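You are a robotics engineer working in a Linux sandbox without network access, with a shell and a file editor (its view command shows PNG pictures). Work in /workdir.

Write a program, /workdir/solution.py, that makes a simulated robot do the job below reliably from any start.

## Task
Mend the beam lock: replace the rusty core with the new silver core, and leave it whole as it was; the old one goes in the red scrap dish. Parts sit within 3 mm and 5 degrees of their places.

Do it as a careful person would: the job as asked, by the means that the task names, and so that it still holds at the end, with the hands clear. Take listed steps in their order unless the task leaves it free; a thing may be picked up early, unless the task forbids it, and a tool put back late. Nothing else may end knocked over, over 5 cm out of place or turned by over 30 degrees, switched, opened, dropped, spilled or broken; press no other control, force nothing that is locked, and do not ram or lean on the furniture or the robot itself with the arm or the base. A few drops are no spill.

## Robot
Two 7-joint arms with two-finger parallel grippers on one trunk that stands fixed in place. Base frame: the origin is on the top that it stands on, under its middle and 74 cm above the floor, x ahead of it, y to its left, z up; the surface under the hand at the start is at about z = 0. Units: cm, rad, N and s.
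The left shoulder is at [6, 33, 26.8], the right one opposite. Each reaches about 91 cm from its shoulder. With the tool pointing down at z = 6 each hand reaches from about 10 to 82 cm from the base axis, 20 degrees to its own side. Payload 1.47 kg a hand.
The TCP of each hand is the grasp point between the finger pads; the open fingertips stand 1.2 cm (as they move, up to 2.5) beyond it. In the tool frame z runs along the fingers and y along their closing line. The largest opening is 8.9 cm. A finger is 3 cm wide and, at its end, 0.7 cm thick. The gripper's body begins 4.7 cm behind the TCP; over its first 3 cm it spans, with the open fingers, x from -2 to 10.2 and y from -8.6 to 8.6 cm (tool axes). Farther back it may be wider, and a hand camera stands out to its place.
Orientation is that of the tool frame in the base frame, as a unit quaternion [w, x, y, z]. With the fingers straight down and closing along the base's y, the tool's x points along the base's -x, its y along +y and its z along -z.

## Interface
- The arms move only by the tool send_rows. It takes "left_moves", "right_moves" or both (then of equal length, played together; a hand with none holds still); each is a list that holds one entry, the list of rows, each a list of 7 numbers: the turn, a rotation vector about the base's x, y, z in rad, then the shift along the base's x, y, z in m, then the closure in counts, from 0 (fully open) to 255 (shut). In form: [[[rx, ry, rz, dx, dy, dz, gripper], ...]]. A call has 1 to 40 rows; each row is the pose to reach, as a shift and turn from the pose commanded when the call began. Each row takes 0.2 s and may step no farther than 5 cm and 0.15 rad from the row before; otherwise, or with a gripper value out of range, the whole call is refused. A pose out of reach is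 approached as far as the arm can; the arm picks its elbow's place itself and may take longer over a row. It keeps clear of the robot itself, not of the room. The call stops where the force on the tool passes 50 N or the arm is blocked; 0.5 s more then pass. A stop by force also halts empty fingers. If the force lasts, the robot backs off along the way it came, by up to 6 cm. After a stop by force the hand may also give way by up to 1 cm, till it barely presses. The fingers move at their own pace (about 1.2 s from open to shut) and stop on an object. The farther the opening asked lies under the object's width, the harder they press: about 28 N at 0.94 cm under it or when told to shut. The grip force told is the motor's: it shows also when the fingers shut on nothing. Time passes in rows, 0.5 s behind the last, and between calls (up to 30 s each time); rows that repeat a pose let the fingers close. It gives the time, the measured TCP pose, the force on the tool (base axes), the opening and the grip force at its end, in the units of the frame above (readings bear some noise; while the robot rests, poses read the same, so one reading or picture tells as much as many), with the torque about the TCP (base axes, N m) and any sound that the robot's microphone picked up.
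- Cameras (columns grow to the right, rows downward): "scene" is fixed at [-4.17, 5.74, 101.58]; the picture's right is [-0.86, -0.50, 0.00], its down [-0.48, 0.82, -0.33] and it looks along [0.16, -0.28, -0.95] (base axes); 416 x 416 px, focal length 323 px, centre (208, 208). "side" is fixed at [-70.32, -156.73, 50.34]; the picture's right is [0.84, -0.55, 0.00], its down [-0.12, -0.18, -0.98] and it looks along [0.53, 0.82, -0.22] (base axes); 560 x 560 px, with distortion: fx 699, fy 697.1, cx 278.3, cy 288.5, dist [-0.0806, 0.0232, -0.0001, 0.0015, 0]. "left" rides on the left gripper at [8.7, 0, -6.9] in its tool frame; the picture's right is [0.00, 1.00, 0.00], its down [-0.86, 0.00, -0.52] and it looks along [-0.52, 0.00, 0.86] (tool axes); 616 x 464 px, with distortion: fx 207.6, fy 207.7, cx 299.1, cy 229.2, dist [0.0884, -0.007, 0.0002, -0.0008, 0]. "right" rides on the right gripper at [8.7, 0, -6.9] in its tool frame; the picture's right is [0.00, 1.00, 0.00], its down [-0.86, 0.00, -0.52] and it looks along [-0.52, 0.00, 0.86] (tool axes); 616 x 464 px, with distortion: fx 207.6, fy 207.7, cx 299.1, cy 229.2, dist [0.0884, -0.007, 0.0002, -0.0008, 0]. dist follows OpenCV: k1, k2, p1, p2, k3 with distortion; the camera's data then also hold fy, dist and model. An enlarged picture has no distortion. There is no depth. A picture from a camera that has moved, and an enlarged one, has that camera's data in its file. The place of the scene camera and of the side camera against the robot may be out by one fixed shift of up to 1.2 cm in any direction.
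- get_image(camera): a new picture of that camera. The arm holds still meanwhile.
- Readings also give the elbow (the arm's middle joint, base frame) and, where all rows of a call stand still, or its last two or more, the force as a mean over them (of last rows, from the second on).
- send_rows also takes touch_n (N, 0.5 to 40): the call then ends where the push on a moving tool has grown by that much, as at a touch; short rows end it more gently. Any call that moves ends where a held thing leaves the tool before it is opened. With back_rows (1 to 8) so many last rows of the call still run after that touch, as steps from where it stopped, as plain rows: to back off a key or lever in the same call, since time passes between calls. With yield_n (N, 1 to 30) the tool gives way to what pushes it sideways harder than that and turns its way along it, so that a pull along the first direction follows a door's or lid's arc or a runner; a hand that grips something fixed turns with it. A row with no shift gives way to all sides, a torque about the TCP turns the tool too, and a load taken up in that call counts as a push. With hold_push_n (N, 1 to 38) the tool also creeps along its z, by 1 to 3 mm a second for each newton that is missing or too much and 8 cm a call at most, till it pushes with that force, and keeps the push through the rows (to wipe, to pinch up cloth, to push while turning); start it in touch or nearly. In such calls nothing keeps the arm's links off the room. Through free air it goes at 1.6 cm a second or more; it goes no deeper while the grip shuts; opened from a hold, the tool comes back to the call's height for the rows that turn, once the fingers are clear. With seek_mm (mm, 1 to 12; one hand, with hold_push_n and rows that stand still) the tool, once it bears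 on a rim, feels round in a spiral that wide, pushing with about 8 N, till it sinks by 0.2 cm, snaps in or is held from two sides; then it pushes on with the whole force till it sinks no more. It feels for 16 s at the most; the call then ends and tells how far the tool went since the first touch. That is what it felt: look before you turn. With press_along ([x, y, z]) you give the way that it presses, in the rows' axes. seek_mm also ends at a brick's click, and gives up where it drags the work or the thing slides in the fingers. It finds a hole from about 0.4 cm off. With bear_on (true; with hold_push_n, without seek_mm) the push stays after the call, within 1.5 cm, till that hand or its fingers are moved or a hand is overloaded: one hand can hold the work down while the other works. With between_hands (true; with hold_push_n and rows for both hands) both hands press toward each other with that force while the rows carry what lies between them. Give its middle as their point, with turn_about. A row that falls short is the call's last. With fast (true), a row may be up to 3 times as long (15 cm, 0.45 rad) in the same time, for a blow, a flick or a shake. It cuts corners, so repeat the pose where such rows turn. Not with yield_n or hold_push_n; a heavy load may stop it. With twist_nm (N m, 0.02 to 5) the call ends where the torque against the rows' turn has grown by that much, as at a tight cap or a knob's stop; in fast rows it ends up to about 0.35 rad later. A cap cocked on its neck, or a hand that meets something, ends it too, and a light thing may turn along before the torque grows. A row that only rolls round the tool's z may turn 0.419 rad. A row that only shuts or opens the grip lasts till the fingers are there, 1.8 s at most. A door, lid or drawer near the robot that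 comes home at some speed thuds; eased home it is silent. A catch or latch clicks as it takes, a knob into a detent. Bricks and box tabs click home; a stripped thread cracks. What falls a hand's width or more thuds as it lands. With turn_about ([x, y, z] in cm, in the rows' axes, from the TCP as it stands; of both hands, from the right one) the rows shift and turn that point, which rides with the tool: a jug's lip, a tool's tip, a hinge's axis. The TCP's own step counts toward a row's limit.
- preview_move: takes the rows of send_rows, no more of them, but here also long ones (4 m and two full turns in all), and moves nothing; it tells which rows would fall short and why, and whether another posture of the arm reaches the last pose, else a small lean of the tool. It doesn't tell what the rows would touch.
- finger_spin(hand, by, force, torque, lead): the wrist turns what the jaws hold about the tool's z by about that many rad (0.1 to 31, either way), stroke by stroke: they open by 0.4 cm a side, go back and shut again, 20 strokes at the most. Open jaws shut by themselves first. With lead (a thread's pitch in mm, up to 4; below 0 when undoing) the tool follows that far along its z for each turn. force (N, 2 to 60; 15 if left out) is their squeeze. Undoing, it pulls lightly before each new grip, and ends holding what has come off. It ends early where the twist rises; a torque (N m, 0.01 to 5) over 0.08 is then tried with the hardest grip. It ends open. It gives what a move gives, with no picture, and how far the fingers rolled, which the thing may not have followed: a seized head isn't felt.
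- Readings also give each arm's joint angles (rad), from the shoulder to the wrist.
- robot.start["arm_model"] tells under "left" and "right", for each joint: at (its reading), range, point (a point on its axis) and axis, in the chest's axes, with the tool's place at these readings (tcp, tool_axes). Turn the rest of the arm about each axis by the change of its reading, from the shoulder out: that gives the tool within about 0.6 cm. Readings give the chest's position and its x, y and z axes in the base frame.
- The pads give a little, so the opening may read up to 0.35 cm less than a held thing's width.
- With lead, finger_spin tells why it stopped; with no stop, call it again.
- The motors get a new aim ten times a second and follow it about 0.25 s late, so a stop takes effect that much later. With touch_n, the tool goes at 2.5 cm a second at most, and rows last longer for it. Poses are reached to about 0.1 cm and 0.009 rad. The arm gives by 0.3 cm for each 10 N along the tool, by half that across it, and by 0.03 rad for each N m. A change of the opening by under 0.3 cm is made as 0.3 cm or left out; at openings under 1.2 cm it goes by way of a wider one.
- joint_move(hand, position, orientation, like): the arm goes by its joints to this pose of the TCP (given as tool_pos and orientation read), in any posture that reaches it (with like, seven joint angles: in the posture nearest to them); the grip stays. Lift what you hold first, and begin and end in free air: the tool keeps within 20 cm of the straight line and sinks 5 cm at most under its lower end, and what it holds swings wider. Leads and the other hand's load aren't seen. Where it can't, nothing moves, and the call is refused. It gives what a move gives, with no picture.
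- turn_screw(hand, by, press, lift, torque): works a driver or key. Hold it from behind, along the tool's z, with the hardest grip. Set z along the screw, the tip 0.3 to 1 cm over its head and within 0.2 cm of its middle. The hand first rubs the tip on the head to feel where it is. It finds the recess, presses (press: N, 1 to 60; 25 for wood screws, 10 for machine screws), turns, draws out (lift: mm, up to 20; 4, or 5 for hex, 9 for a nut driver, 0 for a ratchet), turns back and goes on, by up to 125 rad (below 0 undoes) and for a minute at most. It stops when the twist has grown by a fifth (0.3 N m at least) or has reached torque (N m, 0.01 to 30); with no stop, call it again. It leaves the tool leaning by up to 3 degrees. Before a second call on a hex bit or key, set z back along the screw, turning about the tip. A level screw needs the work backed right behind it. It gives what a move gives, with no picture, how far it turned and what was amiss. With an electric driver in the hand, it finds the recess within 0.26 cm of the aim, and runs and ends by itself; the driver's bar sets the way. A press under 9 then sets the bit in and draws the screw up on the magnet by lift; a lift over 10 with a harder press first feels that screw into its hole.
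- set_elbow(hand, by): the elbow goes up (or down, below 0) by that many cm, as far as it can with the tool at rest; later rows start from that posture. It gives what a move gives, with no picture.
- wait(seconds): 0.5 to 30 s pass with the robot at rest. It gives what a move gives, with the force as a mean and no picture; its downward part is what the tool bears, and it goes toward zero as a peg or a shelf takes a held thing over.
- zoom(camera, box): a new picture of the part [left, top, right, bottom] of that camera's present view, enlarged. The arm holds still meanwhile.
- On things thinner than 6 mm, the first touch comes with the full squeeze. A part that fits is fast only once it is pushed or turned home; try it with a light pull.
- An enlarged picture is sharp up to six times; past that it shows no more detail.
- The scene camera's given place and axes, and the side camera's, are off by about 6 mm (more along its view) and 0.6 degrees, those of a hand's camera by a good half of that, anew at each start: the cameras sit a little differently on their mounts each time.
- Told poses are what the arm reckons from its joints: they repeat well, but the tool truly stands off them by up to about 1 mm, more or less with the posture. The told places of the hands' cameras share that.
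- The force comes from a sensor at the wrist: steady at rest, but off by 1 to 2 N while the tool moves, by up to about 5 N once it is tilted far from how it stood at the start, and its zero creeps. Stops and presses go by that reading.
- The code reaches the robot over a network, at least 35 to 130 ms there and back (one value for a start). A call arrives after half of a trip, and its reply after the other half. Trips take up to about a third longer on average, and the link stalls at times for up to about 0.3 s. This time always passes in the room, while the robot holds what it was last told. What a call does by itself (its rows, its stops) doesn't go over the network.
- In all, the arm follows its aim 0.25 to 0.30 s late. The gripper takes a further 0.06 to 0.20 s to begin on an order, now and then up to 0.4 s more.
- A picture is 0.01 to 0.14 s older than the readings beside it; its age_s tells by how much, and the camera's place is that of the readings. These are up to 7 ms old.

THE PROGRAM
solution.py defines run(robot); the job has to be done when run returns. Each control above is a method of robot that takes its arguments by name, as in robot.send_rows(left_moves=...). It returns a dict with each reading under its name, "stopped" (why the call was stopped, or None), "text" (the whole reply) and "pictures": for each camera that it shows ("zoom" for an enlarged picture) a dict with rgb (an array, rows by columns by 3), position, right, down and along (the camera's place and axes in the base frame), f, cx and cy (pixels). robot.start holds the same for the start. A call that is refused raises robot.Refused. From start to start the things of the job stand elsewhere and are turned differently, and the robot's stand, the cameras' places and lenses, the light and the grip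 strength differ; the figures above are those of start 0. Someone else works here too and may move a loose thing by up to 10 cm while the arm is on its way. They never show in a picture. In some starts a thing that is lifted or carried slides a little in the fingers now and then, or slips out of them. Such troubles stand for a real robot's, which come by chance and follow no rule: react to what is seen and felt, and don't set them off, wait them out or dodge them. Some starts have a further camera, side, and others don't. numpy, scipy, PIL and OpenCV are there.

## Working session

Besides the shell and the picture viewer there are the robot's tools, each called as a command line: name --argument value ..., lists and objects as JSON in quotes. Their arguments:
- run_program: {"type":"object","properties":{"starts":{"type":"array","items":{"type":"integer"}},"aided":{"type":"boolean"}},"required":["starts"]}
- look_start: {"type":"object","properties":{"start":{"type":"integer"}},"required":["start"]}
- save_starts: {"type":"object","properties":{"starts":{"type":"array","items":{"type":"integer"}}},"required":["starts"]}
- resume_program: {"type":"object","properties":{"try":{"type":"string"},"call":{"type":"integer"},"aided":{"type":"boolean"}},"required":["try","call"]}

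Start 0 reads:
t: 0.0
left_tool_pos: [39.02, -3.54, 29.76]
left_orientation: [0.0, 0.0, 1.0, 0.0]
left_force: [0.0, 0.0, 0.0]
left_moment: [0.0, 0.0, 0.0]
left_grip_width: 8.88
left_grip_force: 0.1
left_joint angles: [0.637, 0.045, 0.204, 1.791, -0.009, 1.307, -2.299]
left_elbow: [10.5, 28.3, 55.8]
right_tool_pos: [39.83, -48.5, 36.57]
right_orientation: [0.0, 0.0, 1.0, 0.0]
right_force: [0.0, 0.0, 0.0]
right_moment: [0.0, 0.0, 0.0]
right_grip_width: 8.88
right_grip_force: 0.1
right_joint angles: [-1.161, -0.433, 0.562, 1.99, 0.225, 1.525, 2.491]
right_elbow: [5.29, -24.31, 55.3]
chest position: [0.01, 0.01, 26.8]
chest axes: [[1.0, 0.0, 0.0], [0.0, 1.0, 0.0], [0.0, 0.0, 1.0]]
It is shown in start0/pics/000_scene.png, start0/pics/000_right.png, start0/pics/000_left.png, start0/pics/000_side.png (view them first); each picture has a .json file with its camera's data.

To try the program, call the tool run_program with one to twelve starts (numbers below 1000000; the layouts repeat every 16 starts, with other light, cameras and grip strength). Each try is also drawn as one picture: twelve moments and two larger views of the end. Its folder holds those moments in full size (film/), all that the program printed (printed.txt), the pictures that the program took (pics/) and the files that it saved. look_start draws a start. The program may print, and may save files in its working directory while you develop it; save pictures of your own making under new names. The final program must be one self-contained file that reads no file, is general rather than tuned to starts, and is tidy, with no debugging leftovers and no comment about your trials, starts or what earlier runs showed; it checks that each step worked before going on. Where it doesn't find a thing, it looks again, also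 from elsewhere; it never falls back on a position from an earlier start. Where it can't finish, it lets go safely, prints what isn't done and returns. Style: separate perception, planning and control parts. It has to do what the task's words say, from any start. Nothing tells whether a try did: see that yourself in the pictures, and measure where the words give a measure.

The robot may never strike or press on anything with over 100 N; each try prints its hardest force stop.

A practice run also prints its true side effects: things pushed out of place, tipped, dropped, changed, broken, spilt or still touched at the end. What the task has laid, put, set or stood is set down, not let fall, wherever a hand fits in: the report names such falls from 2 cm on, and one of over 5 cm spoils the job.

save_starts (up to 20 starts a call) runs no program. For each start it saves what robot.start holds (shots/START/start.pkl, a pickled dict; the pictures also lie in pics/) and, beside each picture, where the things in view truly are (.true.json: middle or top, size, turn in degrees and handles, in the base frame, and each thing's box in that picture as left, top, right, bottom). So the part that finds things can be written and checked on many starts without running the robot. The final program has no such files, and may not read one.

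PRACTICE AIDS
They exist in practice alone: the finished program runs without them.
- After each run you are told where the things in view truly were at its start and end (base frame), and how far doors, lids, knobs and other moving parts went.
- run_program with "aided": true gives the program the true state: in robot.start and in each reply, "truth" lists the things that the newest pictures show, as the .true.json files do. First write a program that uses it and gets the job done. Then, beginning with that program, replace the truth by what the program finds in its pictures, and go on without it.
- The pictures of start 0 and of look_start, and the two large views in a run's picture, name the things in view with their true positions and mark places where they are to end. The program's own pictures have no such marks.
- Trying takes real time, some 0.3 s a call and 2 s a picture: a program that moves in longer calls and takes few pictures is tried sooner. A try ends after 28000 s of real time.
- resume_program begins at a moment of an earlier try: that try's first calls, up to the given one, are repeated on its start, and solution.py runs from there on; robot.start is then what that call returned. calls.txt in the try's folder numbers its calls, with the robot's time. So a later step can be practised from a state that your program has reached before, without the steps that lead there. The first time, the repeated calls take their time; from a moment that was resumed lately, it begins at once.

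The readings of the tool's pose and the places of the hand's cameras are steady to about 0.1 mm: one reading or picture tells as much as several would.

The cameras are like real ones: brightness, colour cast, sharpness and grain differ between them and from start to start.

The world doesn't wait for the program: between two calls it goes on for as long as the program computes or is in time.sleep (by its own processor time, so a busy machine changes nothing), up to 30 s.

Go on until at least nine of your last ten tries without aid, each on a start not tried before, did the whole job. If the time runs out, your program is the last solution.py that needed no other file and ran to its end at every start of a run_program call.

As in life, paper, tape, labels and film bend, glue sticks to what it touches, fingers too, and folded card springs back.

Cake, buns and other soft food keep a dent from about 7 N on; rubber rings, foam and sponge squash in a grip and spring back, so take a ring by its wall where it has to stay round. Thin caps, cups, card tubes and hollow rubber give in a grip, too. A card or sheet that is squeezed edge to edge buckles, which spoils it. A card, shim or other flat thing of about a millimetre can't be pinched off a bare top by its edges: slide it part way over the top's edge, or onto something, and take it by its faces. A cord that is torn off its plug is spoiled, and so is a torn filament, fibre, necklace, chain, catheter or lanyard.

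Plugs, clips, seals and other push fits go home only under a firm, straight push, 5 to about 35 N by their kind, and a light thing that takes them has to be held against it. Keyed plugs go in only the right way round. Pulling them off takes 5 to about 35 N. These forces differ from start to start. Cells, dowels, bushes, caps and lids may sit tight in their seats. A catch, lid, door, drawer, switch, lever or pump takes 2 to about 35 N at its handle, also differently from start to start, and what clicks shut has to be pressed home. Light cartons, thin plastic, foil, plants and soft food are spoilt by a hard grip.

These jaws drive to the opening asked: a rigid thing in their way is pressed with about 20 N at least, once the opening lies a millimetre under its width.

```bash
cd /workdir; ls -laR . | head -50; cat start0/pics/*.json; nproc; free -g; python3 -c "import cv2, scipy, numpy; print(cv2.__version__, scipy.__version__, numpy.__version__)"; pip list 2>/dev/null
```

```text
.:
total 16
drwxr-xr-x  4 agent agent 4096 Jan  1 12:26 .
drwxr-xr-x 22 root  root  4096 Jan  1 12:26 ..
drwxr-xr-x  2 agent agent 4096 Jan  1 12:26 pics
drwxr-xr-x  3 agent agent 4096 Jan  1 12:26 start0

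./pics:
total 8
drwxr-xr-x 2 agent agent 4096 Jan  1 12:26 .
drwxr-xr-x 4 agent agent 4096 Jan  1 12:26 ..

./start0:
total 12
drwxr-xr-x 3 agent agent 4096 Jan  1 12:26 .
drwxr-xr-x 4 agent agent 4096 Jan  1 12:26 ..
drwxr-xr-x 2 agent agent 4096 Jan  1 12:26 pics

./start0/pics:
total 1340
drwxr-xr-x 2 agent agent   4096 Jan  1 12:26 .
drwxr-xr-x 3 agent agent   4096 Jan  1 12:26 ..
-rw-r--r-- 1 agent agent    272 Jan  1  1970 000_left.json
-rw-r--r-- 1 agent agent 327667 Jan  1  1970 000_left.png
-rw-r--r-- 1 agent agent    272 Jan  1  1970 000_right.json
-rw-r--r-- 1 agent agent 328390 Jan  1  1970 000_right.png
-rw-r--r-- 1 agent agent    195 Jan  1  1970 000_scene.json
-rw-r--r-- 1 agent agent 262471 Jan  1  1970 000_scene.png
-rw-r--r-- 1 agent agent    275 Jan  1  1970 000_side.json
-rw-r--r-- 1 agent agent 420751 Jan  1  1970 000_side.png
{"position": [30.35, -3.44, 36.52], "right": [-0.0011, 1.0, -0.0014], "down": [0.8555, 0.0017, 0.5178], "along": [0.5178, -0.0005, -0.8555], "f": 207.6, "cx": 299.1, "cy": 229.2, "fy": 207.7, "dist": [0.0884, -0.007, 0.0002, -0.0008, 0], "model": "radial", "age_s": 0.037}{"position": [31.16, -48.55, 43.6], "right": [-0.0009, 1.0, -0.0013], "down": [0.8561, 0.0014, 0.5168], "along": [0.5168, -0.0005, -0.8561], "f": 207.6, "cx": 299.1, "cy": 229.2, "fy": 207.7, "dist": [0.0884, -0.007, 0.0002, -0.0008, 0], "model": "radial", "age_s": 0.044}{"position": [-4.17, 5.74, 101.58], "right": [-0.8637, -0.504, 0.0], "down": [-0.4765, 0.8167, -0.3255], "along": [0.1641, -0.2812, -0.9455], "f": 323.4, "cx": 208.0, "cy": 208.0, "age_s": 0.033}{"position": [-70.32, -156.73, 50.34], "right": [0.8366, -0.5478, 0.0], "down": [-0.1205, -0.184, -0.9755], "along": [0.5344, 0.8161, -0.2199], "f": 699.0, "cx": 278.3, "cy": 288.5, "fy": 697.1, "dist":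 [-0.0806, 0.0232, -0.0001, 0.0015, 0], "model": "radial", "age_s": 0.03}2
               total        used        free      shared  buff/cache   available
Mem:               3           0           3           0           0           3
Swap:              0           0           0
4.12.0 1.16.1 2.3.5
```

View /workdir/start0/pics/000_scene.png

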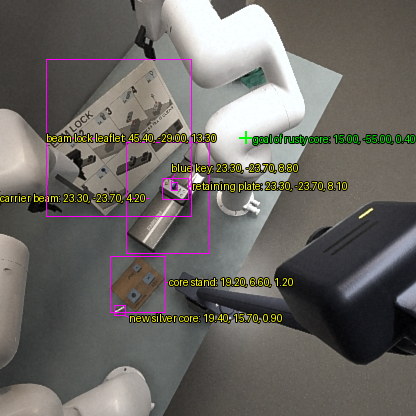

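View /workdir/start0/pics/000_right.png

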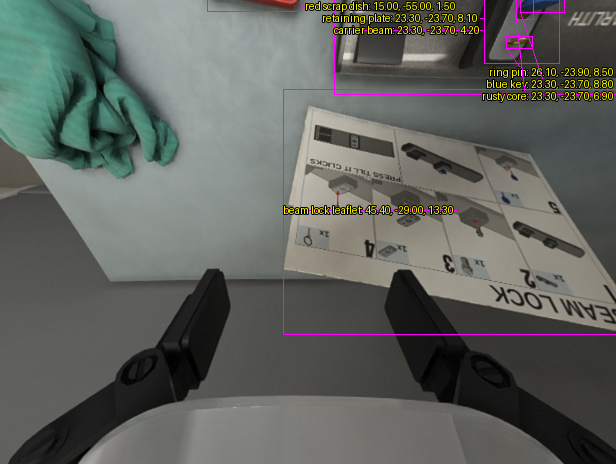

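View /workdir/start0/pics/000_left.png

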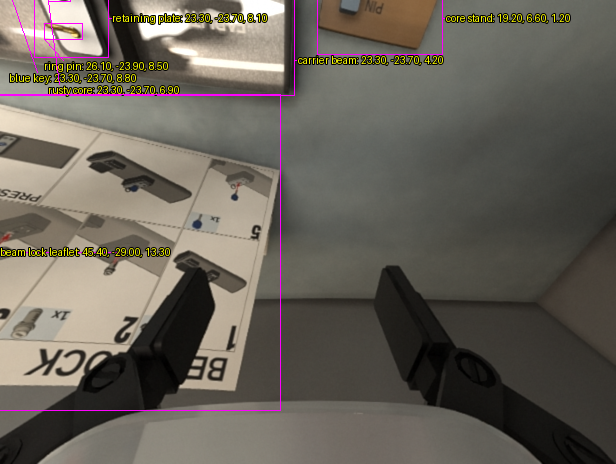

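View /workdir/start0/pics/000_side.png

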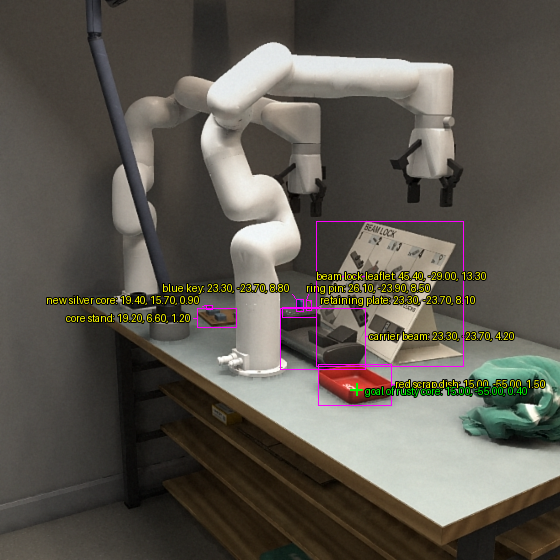

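save_starts --starts '[0,1,2,3,4,5,6,7,8,9,10,11,12,13,14,15]'

```text
shots/0: start.pkl, pics/000_scene.true.json, pics/000_right.true.json, pics/000_left.true.json, pics/000_side.true.json
shots/1: start.pkl, pics/000_scene.true.json, pics/000_right.true.json, pics/000_left.true.json, pics/000_side.true.json
shots/2: start.pkl, pics/000_scene.true.json, pics/000_right.true.json, pics/000_left.true.json, pics/000_side.true.json
shots/3: start.pkl, pics/000_scene.true.json, pics/000_right.true.json, pics/000_left.true.json, pics/000_side.true.json
shots/4: start.pkl, pics/000_scene.true.json, pics/000_right.true.json, pics/000_left.true.json, pics/000_side.true.json
shots/5: start.pkl, pics/000_scene.true.json, pics/000_right.true.json, pics/000_left.true.json, pics/000_side.true.json
shots/6: start.pkl, pics/000_scene.true.json, pics/000_right.true.json, pics/000_left.true.json, pics/000_side.true.json
shots/7: start.pkl, pics/000_scene.true.json, pics/000_right.true.json, pics/000_left.true.json, pics/000_side.true.json
shots/8: start.pkl, pics/000_scene.true.json, pics/000_right.true.json, pics/000_left.true.json, pics/000_side.true.json
shots/9: start.pkl, pics/000_scene.true.json, pics/000_right.true.json, pics/000_left.true.json, pics/000_side.true.json
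shots/10: start.pkl, pics/000_scene.true.json, pics/000_right.true.json, pics/000_left.true.json, pics/000_side.true.json
shots/11: start.pkl, pics/000_scene.true.json, pics/000_right.true.json, pics/000_left.true.json, pics/000_side.true.json
shots/12: start.pkl, pics/000_scene.true.json, pics/000_right.true.json, pics/000_left.true.json, pics/000_side.true.json
shots/13: start.pkl, pics/000_scene.true.json, pics/000_right.true.json, pics/000_left.true.json, pics/000_side.true.json
shots/14: start.pkl, pics/000_scene.true.json, pics/000_right.true.json, pics/000_left.true.json, pics/000_side.true.json
shots/15: start.pkl, pics/000_scene.true.json, pics/000_right.true.json, pics/000_left.true.json, pics/000_side.true.json
```

```bash
cd /workdir; ls shots/0 shots/0/pics; cat shots/0/pics/*.true.json; python3 -c "
import pickle
s=pickle.load(open('shots/0/start.pkl','rb'))
for k,v in s.items():
    if k=='pictures':
        for c,p in v.items(): print(c,{a:(b.shape if a=='rgb' else b) for a,b in p.items()})
    else: print(k,':',v)
"
```

```text
shots/0:
pics
start.pkl

shots/0/pics:
000_left.json
000_left.png
000_left.true.json
000_right.json
000_right.png
000_right.true.json
000_scene.json
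000_scene.png
000_scene.true.json
000_side.json
000_side.png
000_side.true.json
{"time_s": 0.0, "things": [{"name": "carrier beam", "centre": [23.3, -23.7, 4.2], "size": [39.6, 10.9, 8.4], "yaw": -94.0, "tilt": 0, "foot_top_z": [0.0, 8.4], "box": [-52, -34, 294, 95]}, {"name": "new silver core", "centre": [19.4, 15.7, 0.9], "size": [1.9, 1.9, 3.2], "yaw": 140.0, "tilt": 81, "foot_top_z": [-0.7, 2.4]}, {"name": "retaining plate", "centre": [23.3, -23.7, 8.1], "size": [3.4, 8.4, 0.8], "yaw": -94.0, "tilt": 0, "foot_top_z": [7.7, 8.5], "box": [34, -25, 108, 57]}, {"name": "ring pin", "centre": [26.1, -23.9, 8.5], "size": [2.2, 0.7, 4.7], "yaw": -94.0, "tilt": 0, "foot_top_z": [6.2, 10.9], "box": [44, 23, 82, 39]}, {"name": "blue key", "centre": [23.3, -23.7, 8.8], "size": [2.4, 0.6, 5.3], "yaw": -94.0, "tilt": 0, "foot_top_z": [6.2, 11.4], "box": [9, -28, 66, -9]}, {"name": "rusty core", "centre": [23.3, -23.7, 6.9], "size": [1.9, 1.9, 3.2], "yaw": -94.0, "tilt": 0, "foot_top_z": [5.3, 8.5], "box": [48, -24, 70, 1]}, {"name": "scrap dish", "top": [15.0, -55.0, 0.4], "size": [12.4, 9.4], "yaw": -97.0}, {"name": "beam lock leaflet", "centre": [45.4, -29.0, 13.3], "size": [42.0, 19.3, 26.5], "yaw": -102.0, "tilt": 0, "foot_top_z": [0.0, 26.5], "box": [-44, 94, 280, 410]}, {"name": "core stand", "centre": [19.2, 6.6, 1.2], "size": [13.0, 11.0, 2.3], "yaw": -100.0, "tilt": 0, "foot_top_z": [0.0, 2.3], "box": [317, -14, 442, 54]}, {"name": "red scrap dish", "centre": [15.0, -55.0, 1.5], "size": [13.0, 10.0, 3.0], "yaw": -97.0, "tilt": 0, "foot_top_z": [0.0, 3.0]}]}{"time_s": 0.0, "things": [{"name": "carrier beam", "centre": [23.3, -23.7, 4.2], "size": [39.6, 10.9, 8.4], "yaw": -94.0, "tilt": 0, "foot_top_z": [0.0, 8.4], "box": [334, -33, 648, 94]}, {"name": "new silver core", "centre":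 [19.4, 15.7, 0.9], "size": [1.9, 1.9, 3.2], "yaw": 140.0, "tilt": 81, "foot_top_z": [-0.7, 2.4]}, {"name": "retaining plate", "centre": [23.3, -23.7, 8.1], "size": [3.4, 8.4, 0.8], "yaw": -94.0, "tilt": 0, "foot_top_z": [7.7, 8.5], "box": [484, -24, 559, 63]}, {"name": "ring pin", "centre": [26.1, -23.9, 8.5], "size": [2.2, 0.7, 4.7], "yaw": -94.0, "tilt": 0, "foot_top_z": [6.2, 10.9], "box": [506, 36, 532, 48]}, {"name": "blue key", "centre": [23.3, -23.7, 8.8], "size": [2.4, 0.6, 5.3], "yaw": -94.0, "tilt": 0, "foot_top_z": [6.2, 11.4], "box": [520, -9, 564, 12]}, {"name": "rusty core", "centre": [23.3, -23.7, 6.9], "size": [1.9, 1.9, 3.2], "yaw": -94.0, "tilt": 0, "foot_top_z": [5.3, 8.5], "box": [516, -3, 533, 19]}, {"name": "scrap dish", "top": [15.0, -55.0, 0.4], "size": [12.4, 9.4], "yaw": -97.0}, {"name": "beam lock leaflet", "centre": [45.4, -29.0, 13.3], "size": [42.0, 19.3, 26.5], "yaw": -102.0, "tilt": 0, "foot_top_z": [0.0, 26.5], "box": [283, 89, 637, 334]}, {"name": "core stand", "centre": [19.2, 6.6, 1.2], "size": [13.0, 11.0, 2.3], "yaw": -100.0, "tilt": 0, "foot_top_z": [0.0, 2.3]}, {"name": "red scrap dish", "centre": [15.0, -55.0, 1.5], "size": [13.0, 10.0, 3.0], "yaw": -97.0, "tilt": 0, "foot_top_z": [0.0, 3.0], "box": [207, -11, 301, 11]}]}{"time_s": 0.0, "things": [{"name": "carrier beam", "centre": [23.3, -23.7, 4.2], "size": [39.6, 10.9, 8.4], "yaw": -94.0, "tilt": 0, "foot_top_z": [0.0, 8.4], "box": [126, 142, 209, 253]}, {"name": "new silver core", "centre": [19.4, 15.7, 0.9], "size": [1.9, 1.9, 3.2], "yaw": 140.0, "tilt": 81, "foot_top_z": [-0.7, 2.4], "box": [114, 305, 125, 315]}, {"name": "retaining plate", "centre": [23.3, -23.7, 8.1], "size": [3.4, 8.4, 0.8], "yaw": -94.0, "tilt": 0, "foot_top_z": [7.7, 8.5], "box": [162, 178, 188, 199]},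 {"name": "ring pin", "centre": [26.1, -23.9, 8.5], "size": [2.2, 0.7, 4.7], "yaw": -94.0, "tilt": 0, "foot_top_z": [6.2, 10.9]}, {"name": "blue key", "centre": [23.3, -23.7, 8.8], "size": [2.4, 0.6, 5.3], "yaw": -94.0, "tilt": 0, "foot_top_z": [6.2, 11.4], "box": [171, 182, 177, 190]}, {"name": "rusty core", "centre": [23.3, -23.7, 6.9], "size": [1.9, 1.9, 3.2], "yaw": -94.0, "tilt": 0, "foot_top_z": [5.3, 8.5]}, {"name": "scrap dish", "top": [15.0, -55.0, 0.4], "size": [12.4, 9.4], "yaw": -97.0}, {"name": "beam lock leaflet", "centre": [45.4, -29.0, 13.3], "size": [42.0, 19.3, 26.5], "yaw": -102.0, "tilt": 0, "foot_top_z": [0.0, 26.5], "box": [46, 59, 191, 216]}, {"name": "core stand", "centre": [19.2, 6.6, 1.2], "size": [13.0, 11.0, 2.3], "yaw": -100.0, "tilt": 0, "foot_top_z": [0.0, 2.3], "box": [110, 256, 165, 312]}, {"name": "red scrap dish", "centre": [15.0, -55.0, 1.5], "size": [13.0, 10.0, 3.0], "yaw": -97.0, "tilt": 0, "foot_top_z": [0.0, 3.0]}]}{"time_s": 0.0, "things": [{"name": "carrier beam", "centre": [23.3, -23.7, 4.2], "size": [39.6, 10.9, 8.4], "yaw": -94.0, "tilt": 0, "foot_top_z": [0.0, 8.4], "box": [280, 308, 365, 369]}, {"name": "new silver core", "centre": [19.4, 15.7, 0.9], "size": [1.9, 1.9, 3.2], "yaw": 140.0, "tilt": 81, "foot_top_z": [-0.7, 2.4], "box": [206, 305, 212, 309]}, {"name": "retaining plate", "centre": [23.3, -23.7, 8.1], "size": [3.4, 8.4, 0.8], "yaw": -94.0, "tilt": 0, "foot_top_z": [7.7, 8.5], "box": [282, 307, 316, 317]}, {"name": "ring pin", "centre": [26.1, -23.9, 8.5], "size": [2.2, 0.7, 4.7], "yaw": -94.0, "tilt": 0, "foot_top_z": [6.2, 10.9], "box": [306, 300, 311, 310]}, {"name": "blue key", "centre": [23.3, -23.7, 8.8], "size": [2.4, 0.6, 5.3], "yaw": -94.0, "tilt": 0, "foot_top_z": [6.2, 11.4], "box": [296, 299, 303, 311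]}, {"name": "rusty core", "centre": [23.3, -23.7, 6.9], "size": [1.9, 1.9, 3.2], "yaw": -94.0, "tilt": 0, "foot_top_z": [5.3, 8.5]}, {"name": "scrap dish", "top": [15.0, -55.0, 0.4], "size": [12.4, 9.4], "yaw": -97.0}, {"name": "beam lock leaflet", "centre": [45.4, -29.0, 13.3], "size": [42.0, 19.3, 26.5], "yaw": -102.0, "tilt": 0, "foot_top_z": [0.0, 26.5], "box": [316, 221, 463, 366]}, {"name": "core stand", "centre": [19.2, 6.6, 1.2], "size": [13.0, 11.0, 2.3], "yaw": -100.0, "tilt": 0, "foot_top_z": [0.0, 2.3], "box": [197, 308, 236, 327]}, {"name": "red scrap dish", "centre": [15.0, -55.0, 1.5], "size": [13.0, 10.0, 3.0], "yaw": -97.0, "tilt": 0, "foot_top_z": [0.0, 3.0], "box": [318, 364, 391, 405]}]}stopped : None
text : t: 0.0
left_tool_pos: [39.02, -3.54, 29.76]
left_orientation: [0.0, 0.0, 1.0, 0.0]
left_force: [0.0, 0.0, 0.0]
left_moment: [0.0, 0.0, 0.0]
left_grip_width: 8.88
left_grip_force: 0.1
left_joint angles: [0.637, 0.045, 0.204, 1.791, -0.009, 1.307, -2.299]
left_elbow: [10.5, 28.3, 55.8]
right_tool_pos: [39.83, -48.5, 36.57]
right_orientation: [0.0, 0.0, 1.0, 0.0]
right_force: [0.0, 0.0, 0.0]
right_moment: [0.0, 0.0, 0.0]
right_grip_width: 8.88
right_grip_force: 0.1
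right_joint angles: [-1.161, -0.433, 0.562, 1.99, 0.225, 1.525, 2.491]
right_elbow: [5.29, -24.31, 55.3]
chest position: [0.01, 0.01, 26.8]
chest axes: [[1.0, 0.0, 0.0], [0.0, 1.0, 0.0], [0.0, 0.0, 1.0]]
t : 0.0
left_tool_pos : [39.02, -3.54, 29.76]
left_orientation : [0.0, 0.0, 1.0, 0.0]
left_force : [0.0, 0.0, 0.0]
left_moment : [0.0, 0.0, 0.0]
left_grip_width : 8.88
left_grip_force : 0.1
left_joint angles : [0.637, 0.045, 0.204, 1.791, -0.009, 1.307, -2.299]
left_elbow : [10.5, 28.3, 55.8]
right_tool_pos : [39.83, -48.5, 36.57]
right_orientation : [0.0, 0.0, 1.0, 0.0]
right_force : [0.0, 0.0, 0.0]
right_moment : [0.0, 0.0, 0.0]
right_grip_width : 8.88
right_grip_force : 0.1
right_joint angles : [-1.161, -0.433, 0.562, 1.99, 0.225, 1.525, 2.491]
right_elbow : [5.29, -24.31, 55.3]
chest position : [0.01, 0.01, 26.8]
chest axes : [[1.0, 0.0, 0.0], [0.0, 1.0, 0.0], [0.0, 0.0, 1.0]]
scene {'position': array([ -4.17,   5.74, 101.58]), 'right': array([-0.8637, -0.504 ,  0.    ]), 'down': array([-0.4765,  0.8167, -0.3255]), 'along': array([ 0.1641, -0.2812, -0.9455]), 'f': 323.4, 'cx': 208.0, 'cy': 208.0, 'age_s': 0.033, 'rgb': (416, 416, 3)}
right {'position': array([ 31.16, -48.55,  43.6 ]), 'right': array([-9.0e-04,  1.0e+00, -1.3e-03]), 'down': array([0.8561, 0.0014, 0.5168]), 'along': array([ 5.168e-01, -5.000e-04, -8.561e-01]), 'f': 207.6, 'cx': 299.1, 'cy': 229.2, 'fy': 207.7, 'dist': array([ 0.0884, -0.007 ,  0.0002, -0.0008,  0.    ]), 'model': 'radial', 'age_s': 0.044, 'rgb': (464, 616, 3)}
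left {'position': array([30.35, -3.44, 36.52]), 'right': array([-0.0011,  1.    , -0.0014]), 'down': array([0.8555, 0.0017, 0.5178]), 'along': array([ 5.178e-01, -5.000e-04, -8.555e-01]), 'f': 207.6, 'cx': 299.1, 'cy': 229.2, 'fy': 207.7, 'dist': array([ 0.0884, -0.007 ,  0.0002, -0.0008,  0.    ]), 'model': 'radial', 'age_s': 0.037, 'rgb': (464, 616, 3)}
side {'position': array([ -70.32, -156.73,   50.34]), 'right': array([ 0.8366, -0.5478,  0.    ]), 'down': array([-0.1205, -0.184 , -0.9755]), 'along': array([ 0.5344,  0.8161, -0.2199]), 'f': 699.0, 'cx': 278.3, 'cy': 288.5, 'fy': 697.1, 'dist': array([-0.0806,  0.0232, -0.0001,  0.0015,  0.    ]), 'model': 'radial', 'age_s': 0.03, 'rgb': (560, 560, 3)}
arm_model : {'left': {'at': [0.63739, 0.04451, 0.20351, 1.78984, -0.00942, 1.30743, -2.29773], 'range': [[-3.05433, 3.05433], [-2.02458, 2.05949], [-3.05433, 3.05433], [-0.05236, 3.15905], [-3.05433, 3.05433], [-1.65806, 3.10669], [-3.05433, 3.05433]], 'point': [[6.0, 33.0, 0.0], [6.0, 33.0, 0.0], [7.05, 32.22, 29.27], [10.55, 28.31, 29.05], [33.94, 2.16, 27.64], [33.94, 2.16, 27.64], [39.0, -3.52, 17.94]], 'axis': [[0.0, 0.0, -1.0], [0.5951, 0.8036, 0.0], [-0.0358, 0.0265, -0.999], [0.745, 0.667, -0.009], [-0.6424, 0.7211, 0.2597], [0.7467, 0.6652, 0.0002], [-0.0006, 0.0005, 1.0]], 'slides': [False, False, False, False, False, False, False], 'tcp': [39.01, -3.52, 2.96], 'tool_axes': [[-1.0, -0.0007, -0.0006], [-0.0007, 1.0, -0.0005], [0.0006, -0.0005, -1.0]]}, 'right': {'at': [-1.15995, -0.43284, 0.562, 1.99002, 0.2248, 1.52577, 2.49024], 'range': [[-3.05433, 3.05433], [-2.02458, 2.05949], [-3.05433, 3.05433], [-0.05236, 3.15905], [-3.05433, 3.05433], [-1.65806, 3.10669], [-3.05433, 3.05433]], 'point': [[6.0, -33.0, 0.0], [6.0, -33.0, 0.0], [1.09, -21.73, 26.6], [5.27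, -24.31, 28.46], [33.81, -43.87, 34.46], [33.81, -43.87, 34.46], [39.84, -48.48, 24.76]], 'axis': [[0.0, 0.0, 1.0], [0.9168, 0.3995, 0.0], [-0.1676, 0.3846, 0.9077], [0.5826, 0.7814, -0.2235], [0.7947, -0.6054, -0.0453], [0.606, 0.7955, -0.0008], [-0.0007, -0.0005, -1.0]], 'slides': [False, False, False, False, False, False, False], 'tcp': [39.83, -48.49, 9.78], 'tool_axes': [[-1.0, -0.0003, 0.0007], [-0.0003, 1.0, -0.0005], [-0.0007, -0.0005, -1.0]]}}
```

```bash
cd /workdir; mkdir -p dev; cat > dev/tab.py <<'E'
import pickle,json,numpy as np
from PIL import Image
for i in range(16):
    s=pickle.load(open(f'shots/{i}/start.pkl','rb'))
    t=json.load(open(f'shots/{i}/pics/000_scene.true.json'))
    print(i,list(s['pictures']),s['left_tool_pos'],s['left_orientation'],s['right_tool_pos'],s['right_orientation'],s['chest position'],s['arm_model']['left']['point'][0],s['pictures']['scene']['position'],s['pictures']['scene']['f'],s['pictures']['left']['f'],s['pictures']['left']['rgb'].shape)
    for th in t['things']:
        print('    ',th['name'],th.get('centre',th.get('top')),th['size'],th['yaw'],th.get('tilt'))
ims=[Image.fromarray(pickle.load(open(f'shots/{i}/start.pkl','rb'))['pictures']['scene']['rgb']) for i in range(16)]
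for k in range(2):
    W=Image.new('RGB',(416*4,416*2))
    for j in range(8):
        W.paste(ims[k*8+j],(416*(j%4),416*(j//4)))
    W.save(f'dev/scenes{k}.png')
E
python3 dev/tab.py
```

```text
0 ['scene', 'right', 'left', 'side'] [39.02, -3.54, 29.76] [0.0, 0.0, 1.0, 0.0] [39.83, -48.5, 36.57] [0.0, 0.0, 1.0, 0.0] [0.01, 0.01, 26.8] [6.0, 33.0, 0.0] [ -4.17   5.74 101.58] 323.4 207.6 (464, 616, 3)
     carrier beam [23.3, -23.7, 4.2] [39.6, 10.9, 8.4] -94.0 0
     new silver core [19.4, 15.7, 0.9] [1.9, 1.9, 3.2] 140.0 81
     retaining plate [23.3, -23.7, 8.1] [3.4, 8.4, 0.8] -94.0 0
     ring pin [26.1, -23.9, 8.5] [2.2, 0.7, 4.7] -94.0 0
     blue key [23.3, -23.7, 8.8] [2.4, 0.6, 5.3] -94.0 0
     rusty core [23.3, -23.7, 6.9] [1.9, 1.9, 3.2] -94.0 0
     scrap dish [15.0, -55.0, 0.4] [12.4, 9.4] -97.0 None
     beam lock leaflet [45.4, -29.0, 13.3] [42.0, 19.3, 26.5] -102.0 0
     core stand [19.2, 6.6, 1.2] [13.0, 11.0, 2.3] -100.0 0
     red scrap dish [15.0, -55.0, 1.5] [13.0, 10.0, 3.0] -97.0 0
1 ['scene', 'right', 'left', 'side'] [33.25, 48.02, 36.7] [0.0, 0.0, 1.0, 0.0] [46.0, 5.14, 26.88] [0.001, 0.0, 1.0, 0.001] [-0.01, -0.02, 26.8] [6.0, 33.0, 0.0] [ 25.74  13.57 108.32] 417.6 207.6 (464, 616, 3)
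     carrier beam [20.5, 17.7, 4.2] [39.6, 10.9, 8.4] -96.0 0
     new silver core [25.8, 54.3, 0.9] [1.9, 1.9, 3.2] -13.0 80
     retaining plate [20.5, 17.7, 8.1] [3.4, 8.4, 0.8] -96.0 0
     ring pin [23.3, 17.4, 8.5] [2.2, 0.7, 4.7] -96.0 0
     blue key [20.5, 17.7, 8.8] [2.4, 0.6, 5.3] -96.0 0
     rusty core [20.5, 17.7, 6.9] [1.9, 1.9, 3.2] -96.0 0
     scrap dish [12.8, -15.2, 0.4] [12.4, 9.4] -87.0 None
     beam lock leaflet [41.9, 21.6, 13.3] [42.0, 19.3, 26.5] -83.0 0
     core stand [19.8, 46.5, 1.2] [13.0, 11.0, 2.3] -88.0 0
2 ['scene', 'right', 'left', 'side'] [31.91, -2.6, 36.69] [-0.001, -0.001, 1.0, 0.0] [35.15, -50.73, 37.17] [0.0, 0.0, 1.0, 0.0] [-0.01, 0.0, 26.81] [6.0, 33.0, 0.0] [ 38.26  -1.56 138.71] 507.3 207.6 (464, 616, 3)
     carrier beam [21.2, -21.8, 4.2] [39.6, 10.9, 8.4] -89.0 0
     new silver core [19.9, 16.1, 0.8] [1.9, 1.9, 3.2] 22.0 81
     retaining plate [21.2, -21.8, 8.1] [3.4, 8.4, 0.8] -89.0 0
     ring pin [24.0, -21.8, 8.5] [2.2, 0.7, 4.7] -89.0 0
     blue key [21.2, -21.8, 8.8] [2.4, 0.6, 5.3] -89.0 0
     rusty core [21.2, -21.8, 6.9] [1.9, 1.9, 3.2] -89.0 0
     scrap dish [18.3, -55.3, 0.4] [12.4, 9.4] -96.0 None
     beam lock leaflet [44.5, -24.3, 13.3] [42.0, 19.3, 26.5] -94.0 0
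     core stand [18.6, 7.4, 1.2] [13.0, 11.0, 2.3] -81.0 0
     red scrap dish [18.3, -55.3, 1.5] [13.0, 10.0, 3.0] -96.0 0
3 ['scene', 'right', 'left', 'side'] [38.7, -6.16, 28.48] [0.001, 0.0, 1.0, 0.0] [36.36, -45.22, 36.22] [0.0, 0.0, 1.0, 0.0] [0.0, -0.02, 26.81] [6.0, 33.0, 0.0] [ 23.88 -27.15 107.84] 355.1 207.6 (464, 616, 3)
     carrier beam [23.5, -13.8, 4.2] [39.6, 10.9, 8.4] -81.0 0
     new silver core [26.5, 28.1, 0.9] [1.9, 1.9, 3.2] -83.0 81
     retaining plate [23.5, -13.8, 8.1] [3.4, 8.4, 0.8] -81.0 0
     ring pin [26.3, -13.4, 8.5] [2.2, 0.7, 4.7] -81.0 0
     blue key [23.5, -13.8, 8.8] [2.4, 0.6, 5.3] -81.0 0
     rusty core [23.5, -13.8, 6.9] [1.9, 1.9, 3.2] -81.0 0
     scrap dish [17.3, -47.2, 0.4] [12.4, 9.4] -112.0 None
     beam lock leaflet [43.8, -11.5, 13.3] [42.0, 19.3, 26.5] -88.0 0
     red scrap dish [17.3, -47.2, 1.5] [13.0, 10.0, 3.0] -112.0 0
     core stand [20.5, 18.2, 1.2] [13.0, 11.0, 2.3] -114.0 0Traceback (most recent call last):
  File "/workdir/dev/tab.py", line 8, in <module>
    print('    ',th['name'],th.get('centre',th.get('top')),th['size'],th['yaw'],th.get('tilt'))
                                                           ~~^^^^^^^^
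KeyError: 'size'
```

View /workdir/dev/scenes0.png

```text
The path /workdir/dev/scenes0.png does not exist. Please provide a valid path.
```

View /workdir/dev/scenes1.png

```text
The path /workdir/dev/scenes1.png does not exist. Please provide a valid path.
```

```bash
cd /workdir; cat > dev/tab.py <<'E'
import pickle,json,numpy as np
from PIL import Image
for i in range(16):
    s=pickle.load(open(f'shots/{i}/start.pkl','rb'))
    print(i,list(s['pictures']),s['left_tool_pos'],s['right_tool_pos'],s['pictures']['scene']['position'],s['pictures']['scene']['f'],s['pictures']['left']['f'],s['pictures']['left']['rgb'].shape)
    t=json.load(open(f'shots/{i}/pics/000_scene.true.json'))
    for th in t['things']:
        if th['name'] in('retaining plate','blue key','rusty core','scrap dish'): continue
        if 'size' not in th: print('    ',th); continue
        print('    ',th['name'],th.get('centre',th.get('top')),th['size'],th['yaw'],th.get('tilt'))
ims=[Image.fromarray(pickle.load(open(f'shots/{i}/start.pkl','rb'))['pictures']['scene']['rgb']) for i in range(16)]
for k in range(2):
    W=Image.new('RGB',(416*4,416*2))
    for j in range(8):
        W.paste(ims[k*8+j],(416*(j%4),416*(j//4)))
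    W.save(f'dev/scenes{k}.png')
E
python3 dev/tab.py
```

```text
0 ['scene', 'right', 'left', 'side'] [39.02, -3.54, 29.76] [39.83, -48.5, 36.57] [ -4.17   5.74 101.58] 323.4 207.6 (464, 616, 3)
     carrier beam [23.3, -23.7, 4.2] [39.6, 10.9, 8.4] -94.0 0
     new silver core [19.4, 15.7, 0.9] [1.9, 1.9, 3.2] 140.0 81
     ring pin [26.1, -23.9, 8.5] [2.2, 0.7, 4.7] -94.0 0
     beam lock leaflet [45.4, -29.0, 13.3] [42.0, 19.3, 26.5] -102.0 0
     core stand [19.2, 6.6, 1.2] [13.0, 11.0, 2.3] -100.0 0
     red scrap dish [15.0, -55.0, 1.5] [13.0, 10.0, 3.0] -97.0 0
1 ['scene', 'right', 'left', 'side'] [33.25, 48.02, 36.7] [46.0, 5.14, 26.88] [ 25.74  13.57 108.32] 417.6 207.6 (464, 616, 3)
     carrier beam [20.5, 17.7, 4.2] [39.6, 10.9, 8.4] -96.0 0
     new silver core [25.8, 54.3, 0.9] [1.9, 1.9, 3.2] -13.0 80
     ring pin [23.3, 17.4, 8.5] [2.2, 0.7, 4.7] -96.0 0
     beam lock leaflet [41.9, 21.6, 13.3] [42.0, 19.3, 26.5] -83.0 0
     core stand [19.8, 46.5, 1.2] [13.0, 11.0, 2.3] -88.0 0
2 ['scene', 'right', 'left', 'side'] [31.91, -2.6, 36.69] [35.15, -50.73, 37.17] [ 38.26  -1.56 138.71] 507.3 207.6 (464, 616, 3)
     carrier beam [21.2, -21.8, 4.2] [39.6, 10.9, 8.4] -89.0 0
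     new silver core [19.9, 16.1, 0.8] [1.9, 1.9, 3.2] 22.0 81
     ring pin [24.0, -21.8, 8.5] [2.2, 0.7, 4.7] -89.0 0
     beam lock leaflet [44.5, -24.3, 13.3] [42.0, 19.3, 26.5] -94.0 0
     core stand [18.6, 7.4, 1.2] [13.0, 11.0, 2.3] -81.0 0
     red scrap dish [18.3, -55.3, 1.5] [13.0, 10.0, 3.0] -96.0 0
3 ['scene', 'right', 'left', 'side'] [38.7, -6.16, 28.48] [36.36, -45.22, 36.22] [ 23.88 -27.15 107.84] 355.1 207.6 (464, 616, 3)
     carrier beam [23.5, -13.8, 4.2] [39.6, 10.9, 8.4] -81.0 0
     new silver core [26.5, 28.1, 0.9] [1.9, 1.9, 3.2] -83.0 81
     ring pin [26.3, -13.4, 8.5] [2.2, 0.7, 4.7] -81.0 0
     beam lock leaflet [43.8, -11.5, 13.3] [42.0, 19.3, 26.5] -88.0 0
     red scrap dish [17.3, -47.2, 1.5] [13.0, 10.0, 3.0] -112.0 0
     core stand [20.5, 18.2, 1.2] [13.0, 11.0, 2.3] -114.0 0
     {'name': 'green t-shirt', 'centre': [31.3, -74.7, 4.1], 'corners': [[19.0, -70.1, 0.5], [23.1, -82.1, 5.4], [43.2, -81.8, 1.6], [37.7, -61.8, 0.1]], 'top_z': 12.1, 'own_corners': [[44.4, -74.8, 0.3], [29.7, -77.1, 0.2], [40.9, -64.2, 0.1], [39.8, -81.4, 0.1]], 'lies_open': 0.13, 'neck': [18.2, -72.1, 0.8], 'box': [63, 363, 107, 416]}
4 ['scene', 'right', 'left', 'side'] [38.87, 4.86, 27.98] [55.0, -32.99, 28.02] [ -2.1  -28.89 101.74] 360.5 207.6 (464, 616, 3)
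     carrier beam [13.6, -2.7, 4.2] [39.6, 10.9, 8.4] -84.0 0
     new silver core [24.5, 26.8, 1.8] [1.9, 1.9, 3.2] -15.0 80
     ring pin [16.4, -2.5, 8.5] [2.2, 0.7, 4.7] -84.0 0
     beam lock leaflet [43.6, -1.8, 13.3] [42.0, 19.3, 26.5] -75.0 0
     core stand [20.9, 28.7, 1.2] [13.0, 11.0, 2.3] -95.0 0
5 ['scene', 'right', 'left', 'side'] [42.53, 50.74, 28.56] [46.26, 0.11, 31.07] [-9.64  1.69 76.79] 162.7 207.6 (464, 616, 3)
     carrier beam [20.7, 15.1, 4.2] [39.6, 10.9, 8.4] -97.0 0
     new silver core [24.1, 49.7, 0.8] [1.9, 1.9, 3.2] 11.0 81
     ring pin [23.5, 14.7, 8.5] [2.2, 0.7, 4.7] -97.0 0
     beam lock leaflet [44.9, 20.6, 13.3] [42.0, 19.3, 26.5] -91.0 0
     core stand [17.6, 49.3, 1.2] [13.0, 11.0, 2.3] -95.0 0
     red scrap dish [21.5, -17.4, 1.5] [13.0, 10.0, 3.0] -59.0 0
6 ['scene', 'right', 'left', 'side'] [39.02, 3.02, 26.49] [54.93, -33.08, 26.5] [-16.78 -51.92  81.07] 469.0 207.6 (464, 616, 3)
     carrier beam [14.5, -4.4, 4.2] [39.6, 10.9, 8.4] -96.0 0
     new silver core [28.3, 28.3, 0.8] [1.9, 1.9, 3.2] -41.0 81
     ring pin [17.3, -4.7, 8.5] [2.2, 0.7, 4.7] -96.0 0
     beam lock leaflet [42.6, -7.1, 13.3] [42.0, 19.3, 26.5] -93.0 0
     core stand [21.4, 27.9, 1.2] [13.0, 11.0, 2.3] -99.0 0
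     red scrap dish [18.4, -35.0, 1.5] [13.0, 10.0, 3.0] -100.0 0
7 ['scene', 'right', 'left', 'side'] [38.57, -6.77, 32.3] [42.71, -44.7, 36.42] [ -5.88   0.91 102.51] 390.2 207.6 (464, 616, 3)
     carrier beam [23.0, -14.8, 4.2] [39.6, 10.9, 8.4] -90.0 0
     new silver core [19.4, 20.5, 1.8] [1.9, 1.9, 3.2] -18.0 80
     ring pin [25.8, -14.8, 8.5] [2.2, 0.7, 4.7] -90.0 0
     beam lock leaflet [45.7, -17.7, 13.3] [42.0, 19.3, 26.5] -94.0 0
     core stand [17.3, 14.6, 1.2] [13.0, 11.0, 2.3] -86.0 0
     red scrap dish [17.1, -46.2, 1.5] [13.0, 10.0, 3.0] -80.0 0
8 ['scene', 'right', 'left', 'side'] [38.58, -6.6, 31.51] [39.81, -44.73, 37.08] [-4.08  6.85 99.69] 343.4 207.6 (464, 616, 3)
     carrier beam [24.5, -13.6, 4.2] [39.6, 10.9, 8.4] -88.0 0
     new silver core [26.2, 21.5, 0.9] [1.9, 1.9, 3.2] 129.0 80
     ring pin [27.3, -13.5, 8.5] [2.2, 0.7, 4.7] -88.0 0
     beam lock leaflet [45.5, -9.2, 13.3] [42.0, 19.3, 26.5] -88.0 0
     red scrap dish [20.0, -44.1, 1.5] [13.0, 10.0, 3.0] -98.0 0
     core stand [20.5, 16.1, 1.2] [13.0, 11.0, 2.3] -77.0 0
9 ['scene', 'right', 'left', 'side'] [38.82, 5.24, 28.65] [37.97, -26.4, 35.4] [ -1.02 -19.68 103.67] 449.8 207.6 (464, 616, 3)
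     carrier beam [16.5, -4.7, 4.2] [39.6, 10.9, 8.4] -90.0 0
     new silver core [18.1, 36.3, 0.9] [1.9, 1.9, 3.2] -94.0 81
     beam lock leaflet [41.4, 1.0, 13.3] [42.0, 19.3, 26.5] -91.0 0
     red scrap dish [20.6, -33.5, 1.5] [13.0, 10.0, 3.0] -96.0 0
     core stand [20.4, 26.1, 1.2] [13.0, 11.0, 2.3] -70.0 0
10 ['scene', 'right', 'left', 'side'] [40.26, 48.53, 37.04] [38.56, 6.93, 34.32] [-13.98   5.56 103.03] 360.5 207.6 (464, 616, 3)
     carrier beam [22.2, 16.9, 4.2] [39.6, 10.9, 8.4] -95.0 0
     new silver core [18.6, 56.1, 0.8] [1.9, 1.9, 3.2] 100.0 81
     ring pin [25.0, 16.7, 8.5] [2.2, 0.7, 4.7] -95.0 0
     beam lock leaflet [43.7, 11.4, 13.3] [42.0, 19.3, 26.5] -96.0 0
     core stand [19.3, 48.6, 1.2] [13.0, 11.0, 2.3] -83.0 0
11 ['scene', 'right', 'left', 'side'] [31.75, -4.18, 37.23] [44.67, -48.48, 26.47] [ 37.31 -43.39 139.9 ] 549.1 207.6 (464, 616, 3)
     carrier beam [20.9, -23.7, 4.2] [39.6, 10.9, 8.4] -85.0 0
     new silver core [24.2, 8.0, 1.8] [1.9, 1.9, 3.2] -86.0 80
     ring pin [23.7, -23.4, 8.5] [2.2, 0.7, 4.7] -85.0 0
     beam lock leaflet [45.8, -27.0, 13.3] [42.0, 19.3, 26.5] -78.0 0
     core stand [20.7, 8.7, 1.2] [13.0, 11.0, 2.3] -97.0 0
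     red scrap dish [12.8, -56.4, 1.5] [13.0, 10.0, 3.0] -119.0 0
     {'name': 'green t-shirt', 'centre': [31.3, -84.7, 4.1], 'corners': [[19.0, -80.1, 0.5], [23.2, -92.1, 5.4], [43.3, -91.8, 1.6], [37.7, -71.8, 0.1]], 'top_z': 12.1, 'own_corners': [[44.4, -84.8, 0.3], [29.7, -87.1, 0.2], [41.0, -74.2, 0.1], [39.8, -91.4, 0.1]], 'lies_open': 0.13, 'neck': [18.3, -82.1, 0.8], 'box': [0, 339, 96, 416]}
12 ['scene', 'right', 'left', 'side'] [38.93, -4.21, 32.8] [36.23, -52.85, 34.07] [32.77  1.15 99.43] 428.8 207.6 (464, 616, 3)
     carrier beam [21.7, -24.9, 4.2] [39.6, 10.9, 8.4] -80.0 0
     new silver core [26.1, 8.6, 0.9] [1.9, 1.9, 3.2] -84.0 80
     ring pin [24.5, -24.4, 8.5] [2.2, 0.7, 4.7] -80.0 0
     beam lock leaflet [44.9, -29.6, 13.3] [42.0, 19.3, 26.5] -98.0 0
     red scrap dish [15.0, -55.3, 1.5] [13.0, 10.0, 3.0] -66.0 0
     core stand [17.0, 5.9, 1.2] [13.0, 11.0, 2.3] -105.0 0
     {'name': 'green t-shirt', 'centre': [31.3, -84.7, 4.1], 'corners': [[19.0, -80.1, 0.5], [23.2, -92.1, 5.4], [43.3, -91.8, 1.6], [37.7, -71.8, 0.1]], 'top_z': 12.1, 'own_corners': [[44.4, -84.8, 0.3], [29.7, -87.1, 0.2], [41.0, -74.2, 0.1], [39.8, -91.4, 0.1]], 'lies_open': 0.13, 'neck': [18.3, -82.1, 0.8], 'box': [0, 79, 22, 128]}
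13 ['scene', 'right', 'left', 'side'] [35.73, 53.17, 34.42] [38.89, 4.7, 36.49] [ 17.09  -1.99 105.91] 408.8 207.6 (464, 616, 3)
     carrier beam [20.1, 17.5, 4.2] [39.6, 10.9, 8.4] -96.0 0
     new silver core [21.8, 56.3, 0.9] [1.9, 1.9, 3.2] 111.0 81
     ring pin [22.9, 17.2, 8.5] [2.2, 0.7, 4.7] -96.0 0
     beam lock leaflet [43.3, 11.1, 13.3] [42.0, 19.3, 26.5] -102.0 0
     core stand [17.6, 48.9, 1.2] [13.0, 11.0, 2.3] -100.0 0
     red scrap dish [20.2, -13.5, 1.5] [13.0, 10.0, 3.0] -63.0 0
14 ['scene', 'right', 'left', 'side'] [55.96, 15.84, 27.06] [39.24, -24.48, 27.67] [  4.89 -22.83 104.38] 447.4 207.6 (464, 616, 3)
     carrier beam [15.6, -3.8, 4.2] [39.6, 10.9, 8.4] -88.0 0
     new silver core [21.1, 35.0, 0.8] [1.9, 1.9, 3.2] -98.0 81
     ring pin [18.4, -3.7, 8.5] [2.2, 0.7, 4.7] -88.0 0
     beam lock leaflet [39.9, 0.4, 13.3] [42.0, 19.3, 26.5] -81.0 0
     red scrap dish [20.8, -34.8, 1.5] [13.0, 10.0, 3.0] -97.0 0
15 ['scene', 'right', 'left', 'side'] [37.27, 27.5, 32.11] [38.84, -5.21, 33.61] [ 27.91  32.71 105.78] 432.6 207.6 (464, 616, 3)
     carrier beam [18.4, 6.0, 4.2] [39.6, 10.9, 8.4] -77.0 0
     new silver core [19.2, 43.4, 1.8] [1.9, 1.9, 3.2] -32.0 80
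     ring pin [21.1, 6.6, 8.5] [2.2, 0.7, 4.7] -77.0 0
     beam lock leaflet [43.7, 10.8, 13.3] [42.0, 19.3, 26.5] -103.0 0
     core stand [18.7, 37.2, 1.2] [13.0, 11.0, 2.3] -82.0 0
     red scrap dish [20.5, -27.7, 1.5] [13.0, 10.0, 3.0] -71.0 0
```

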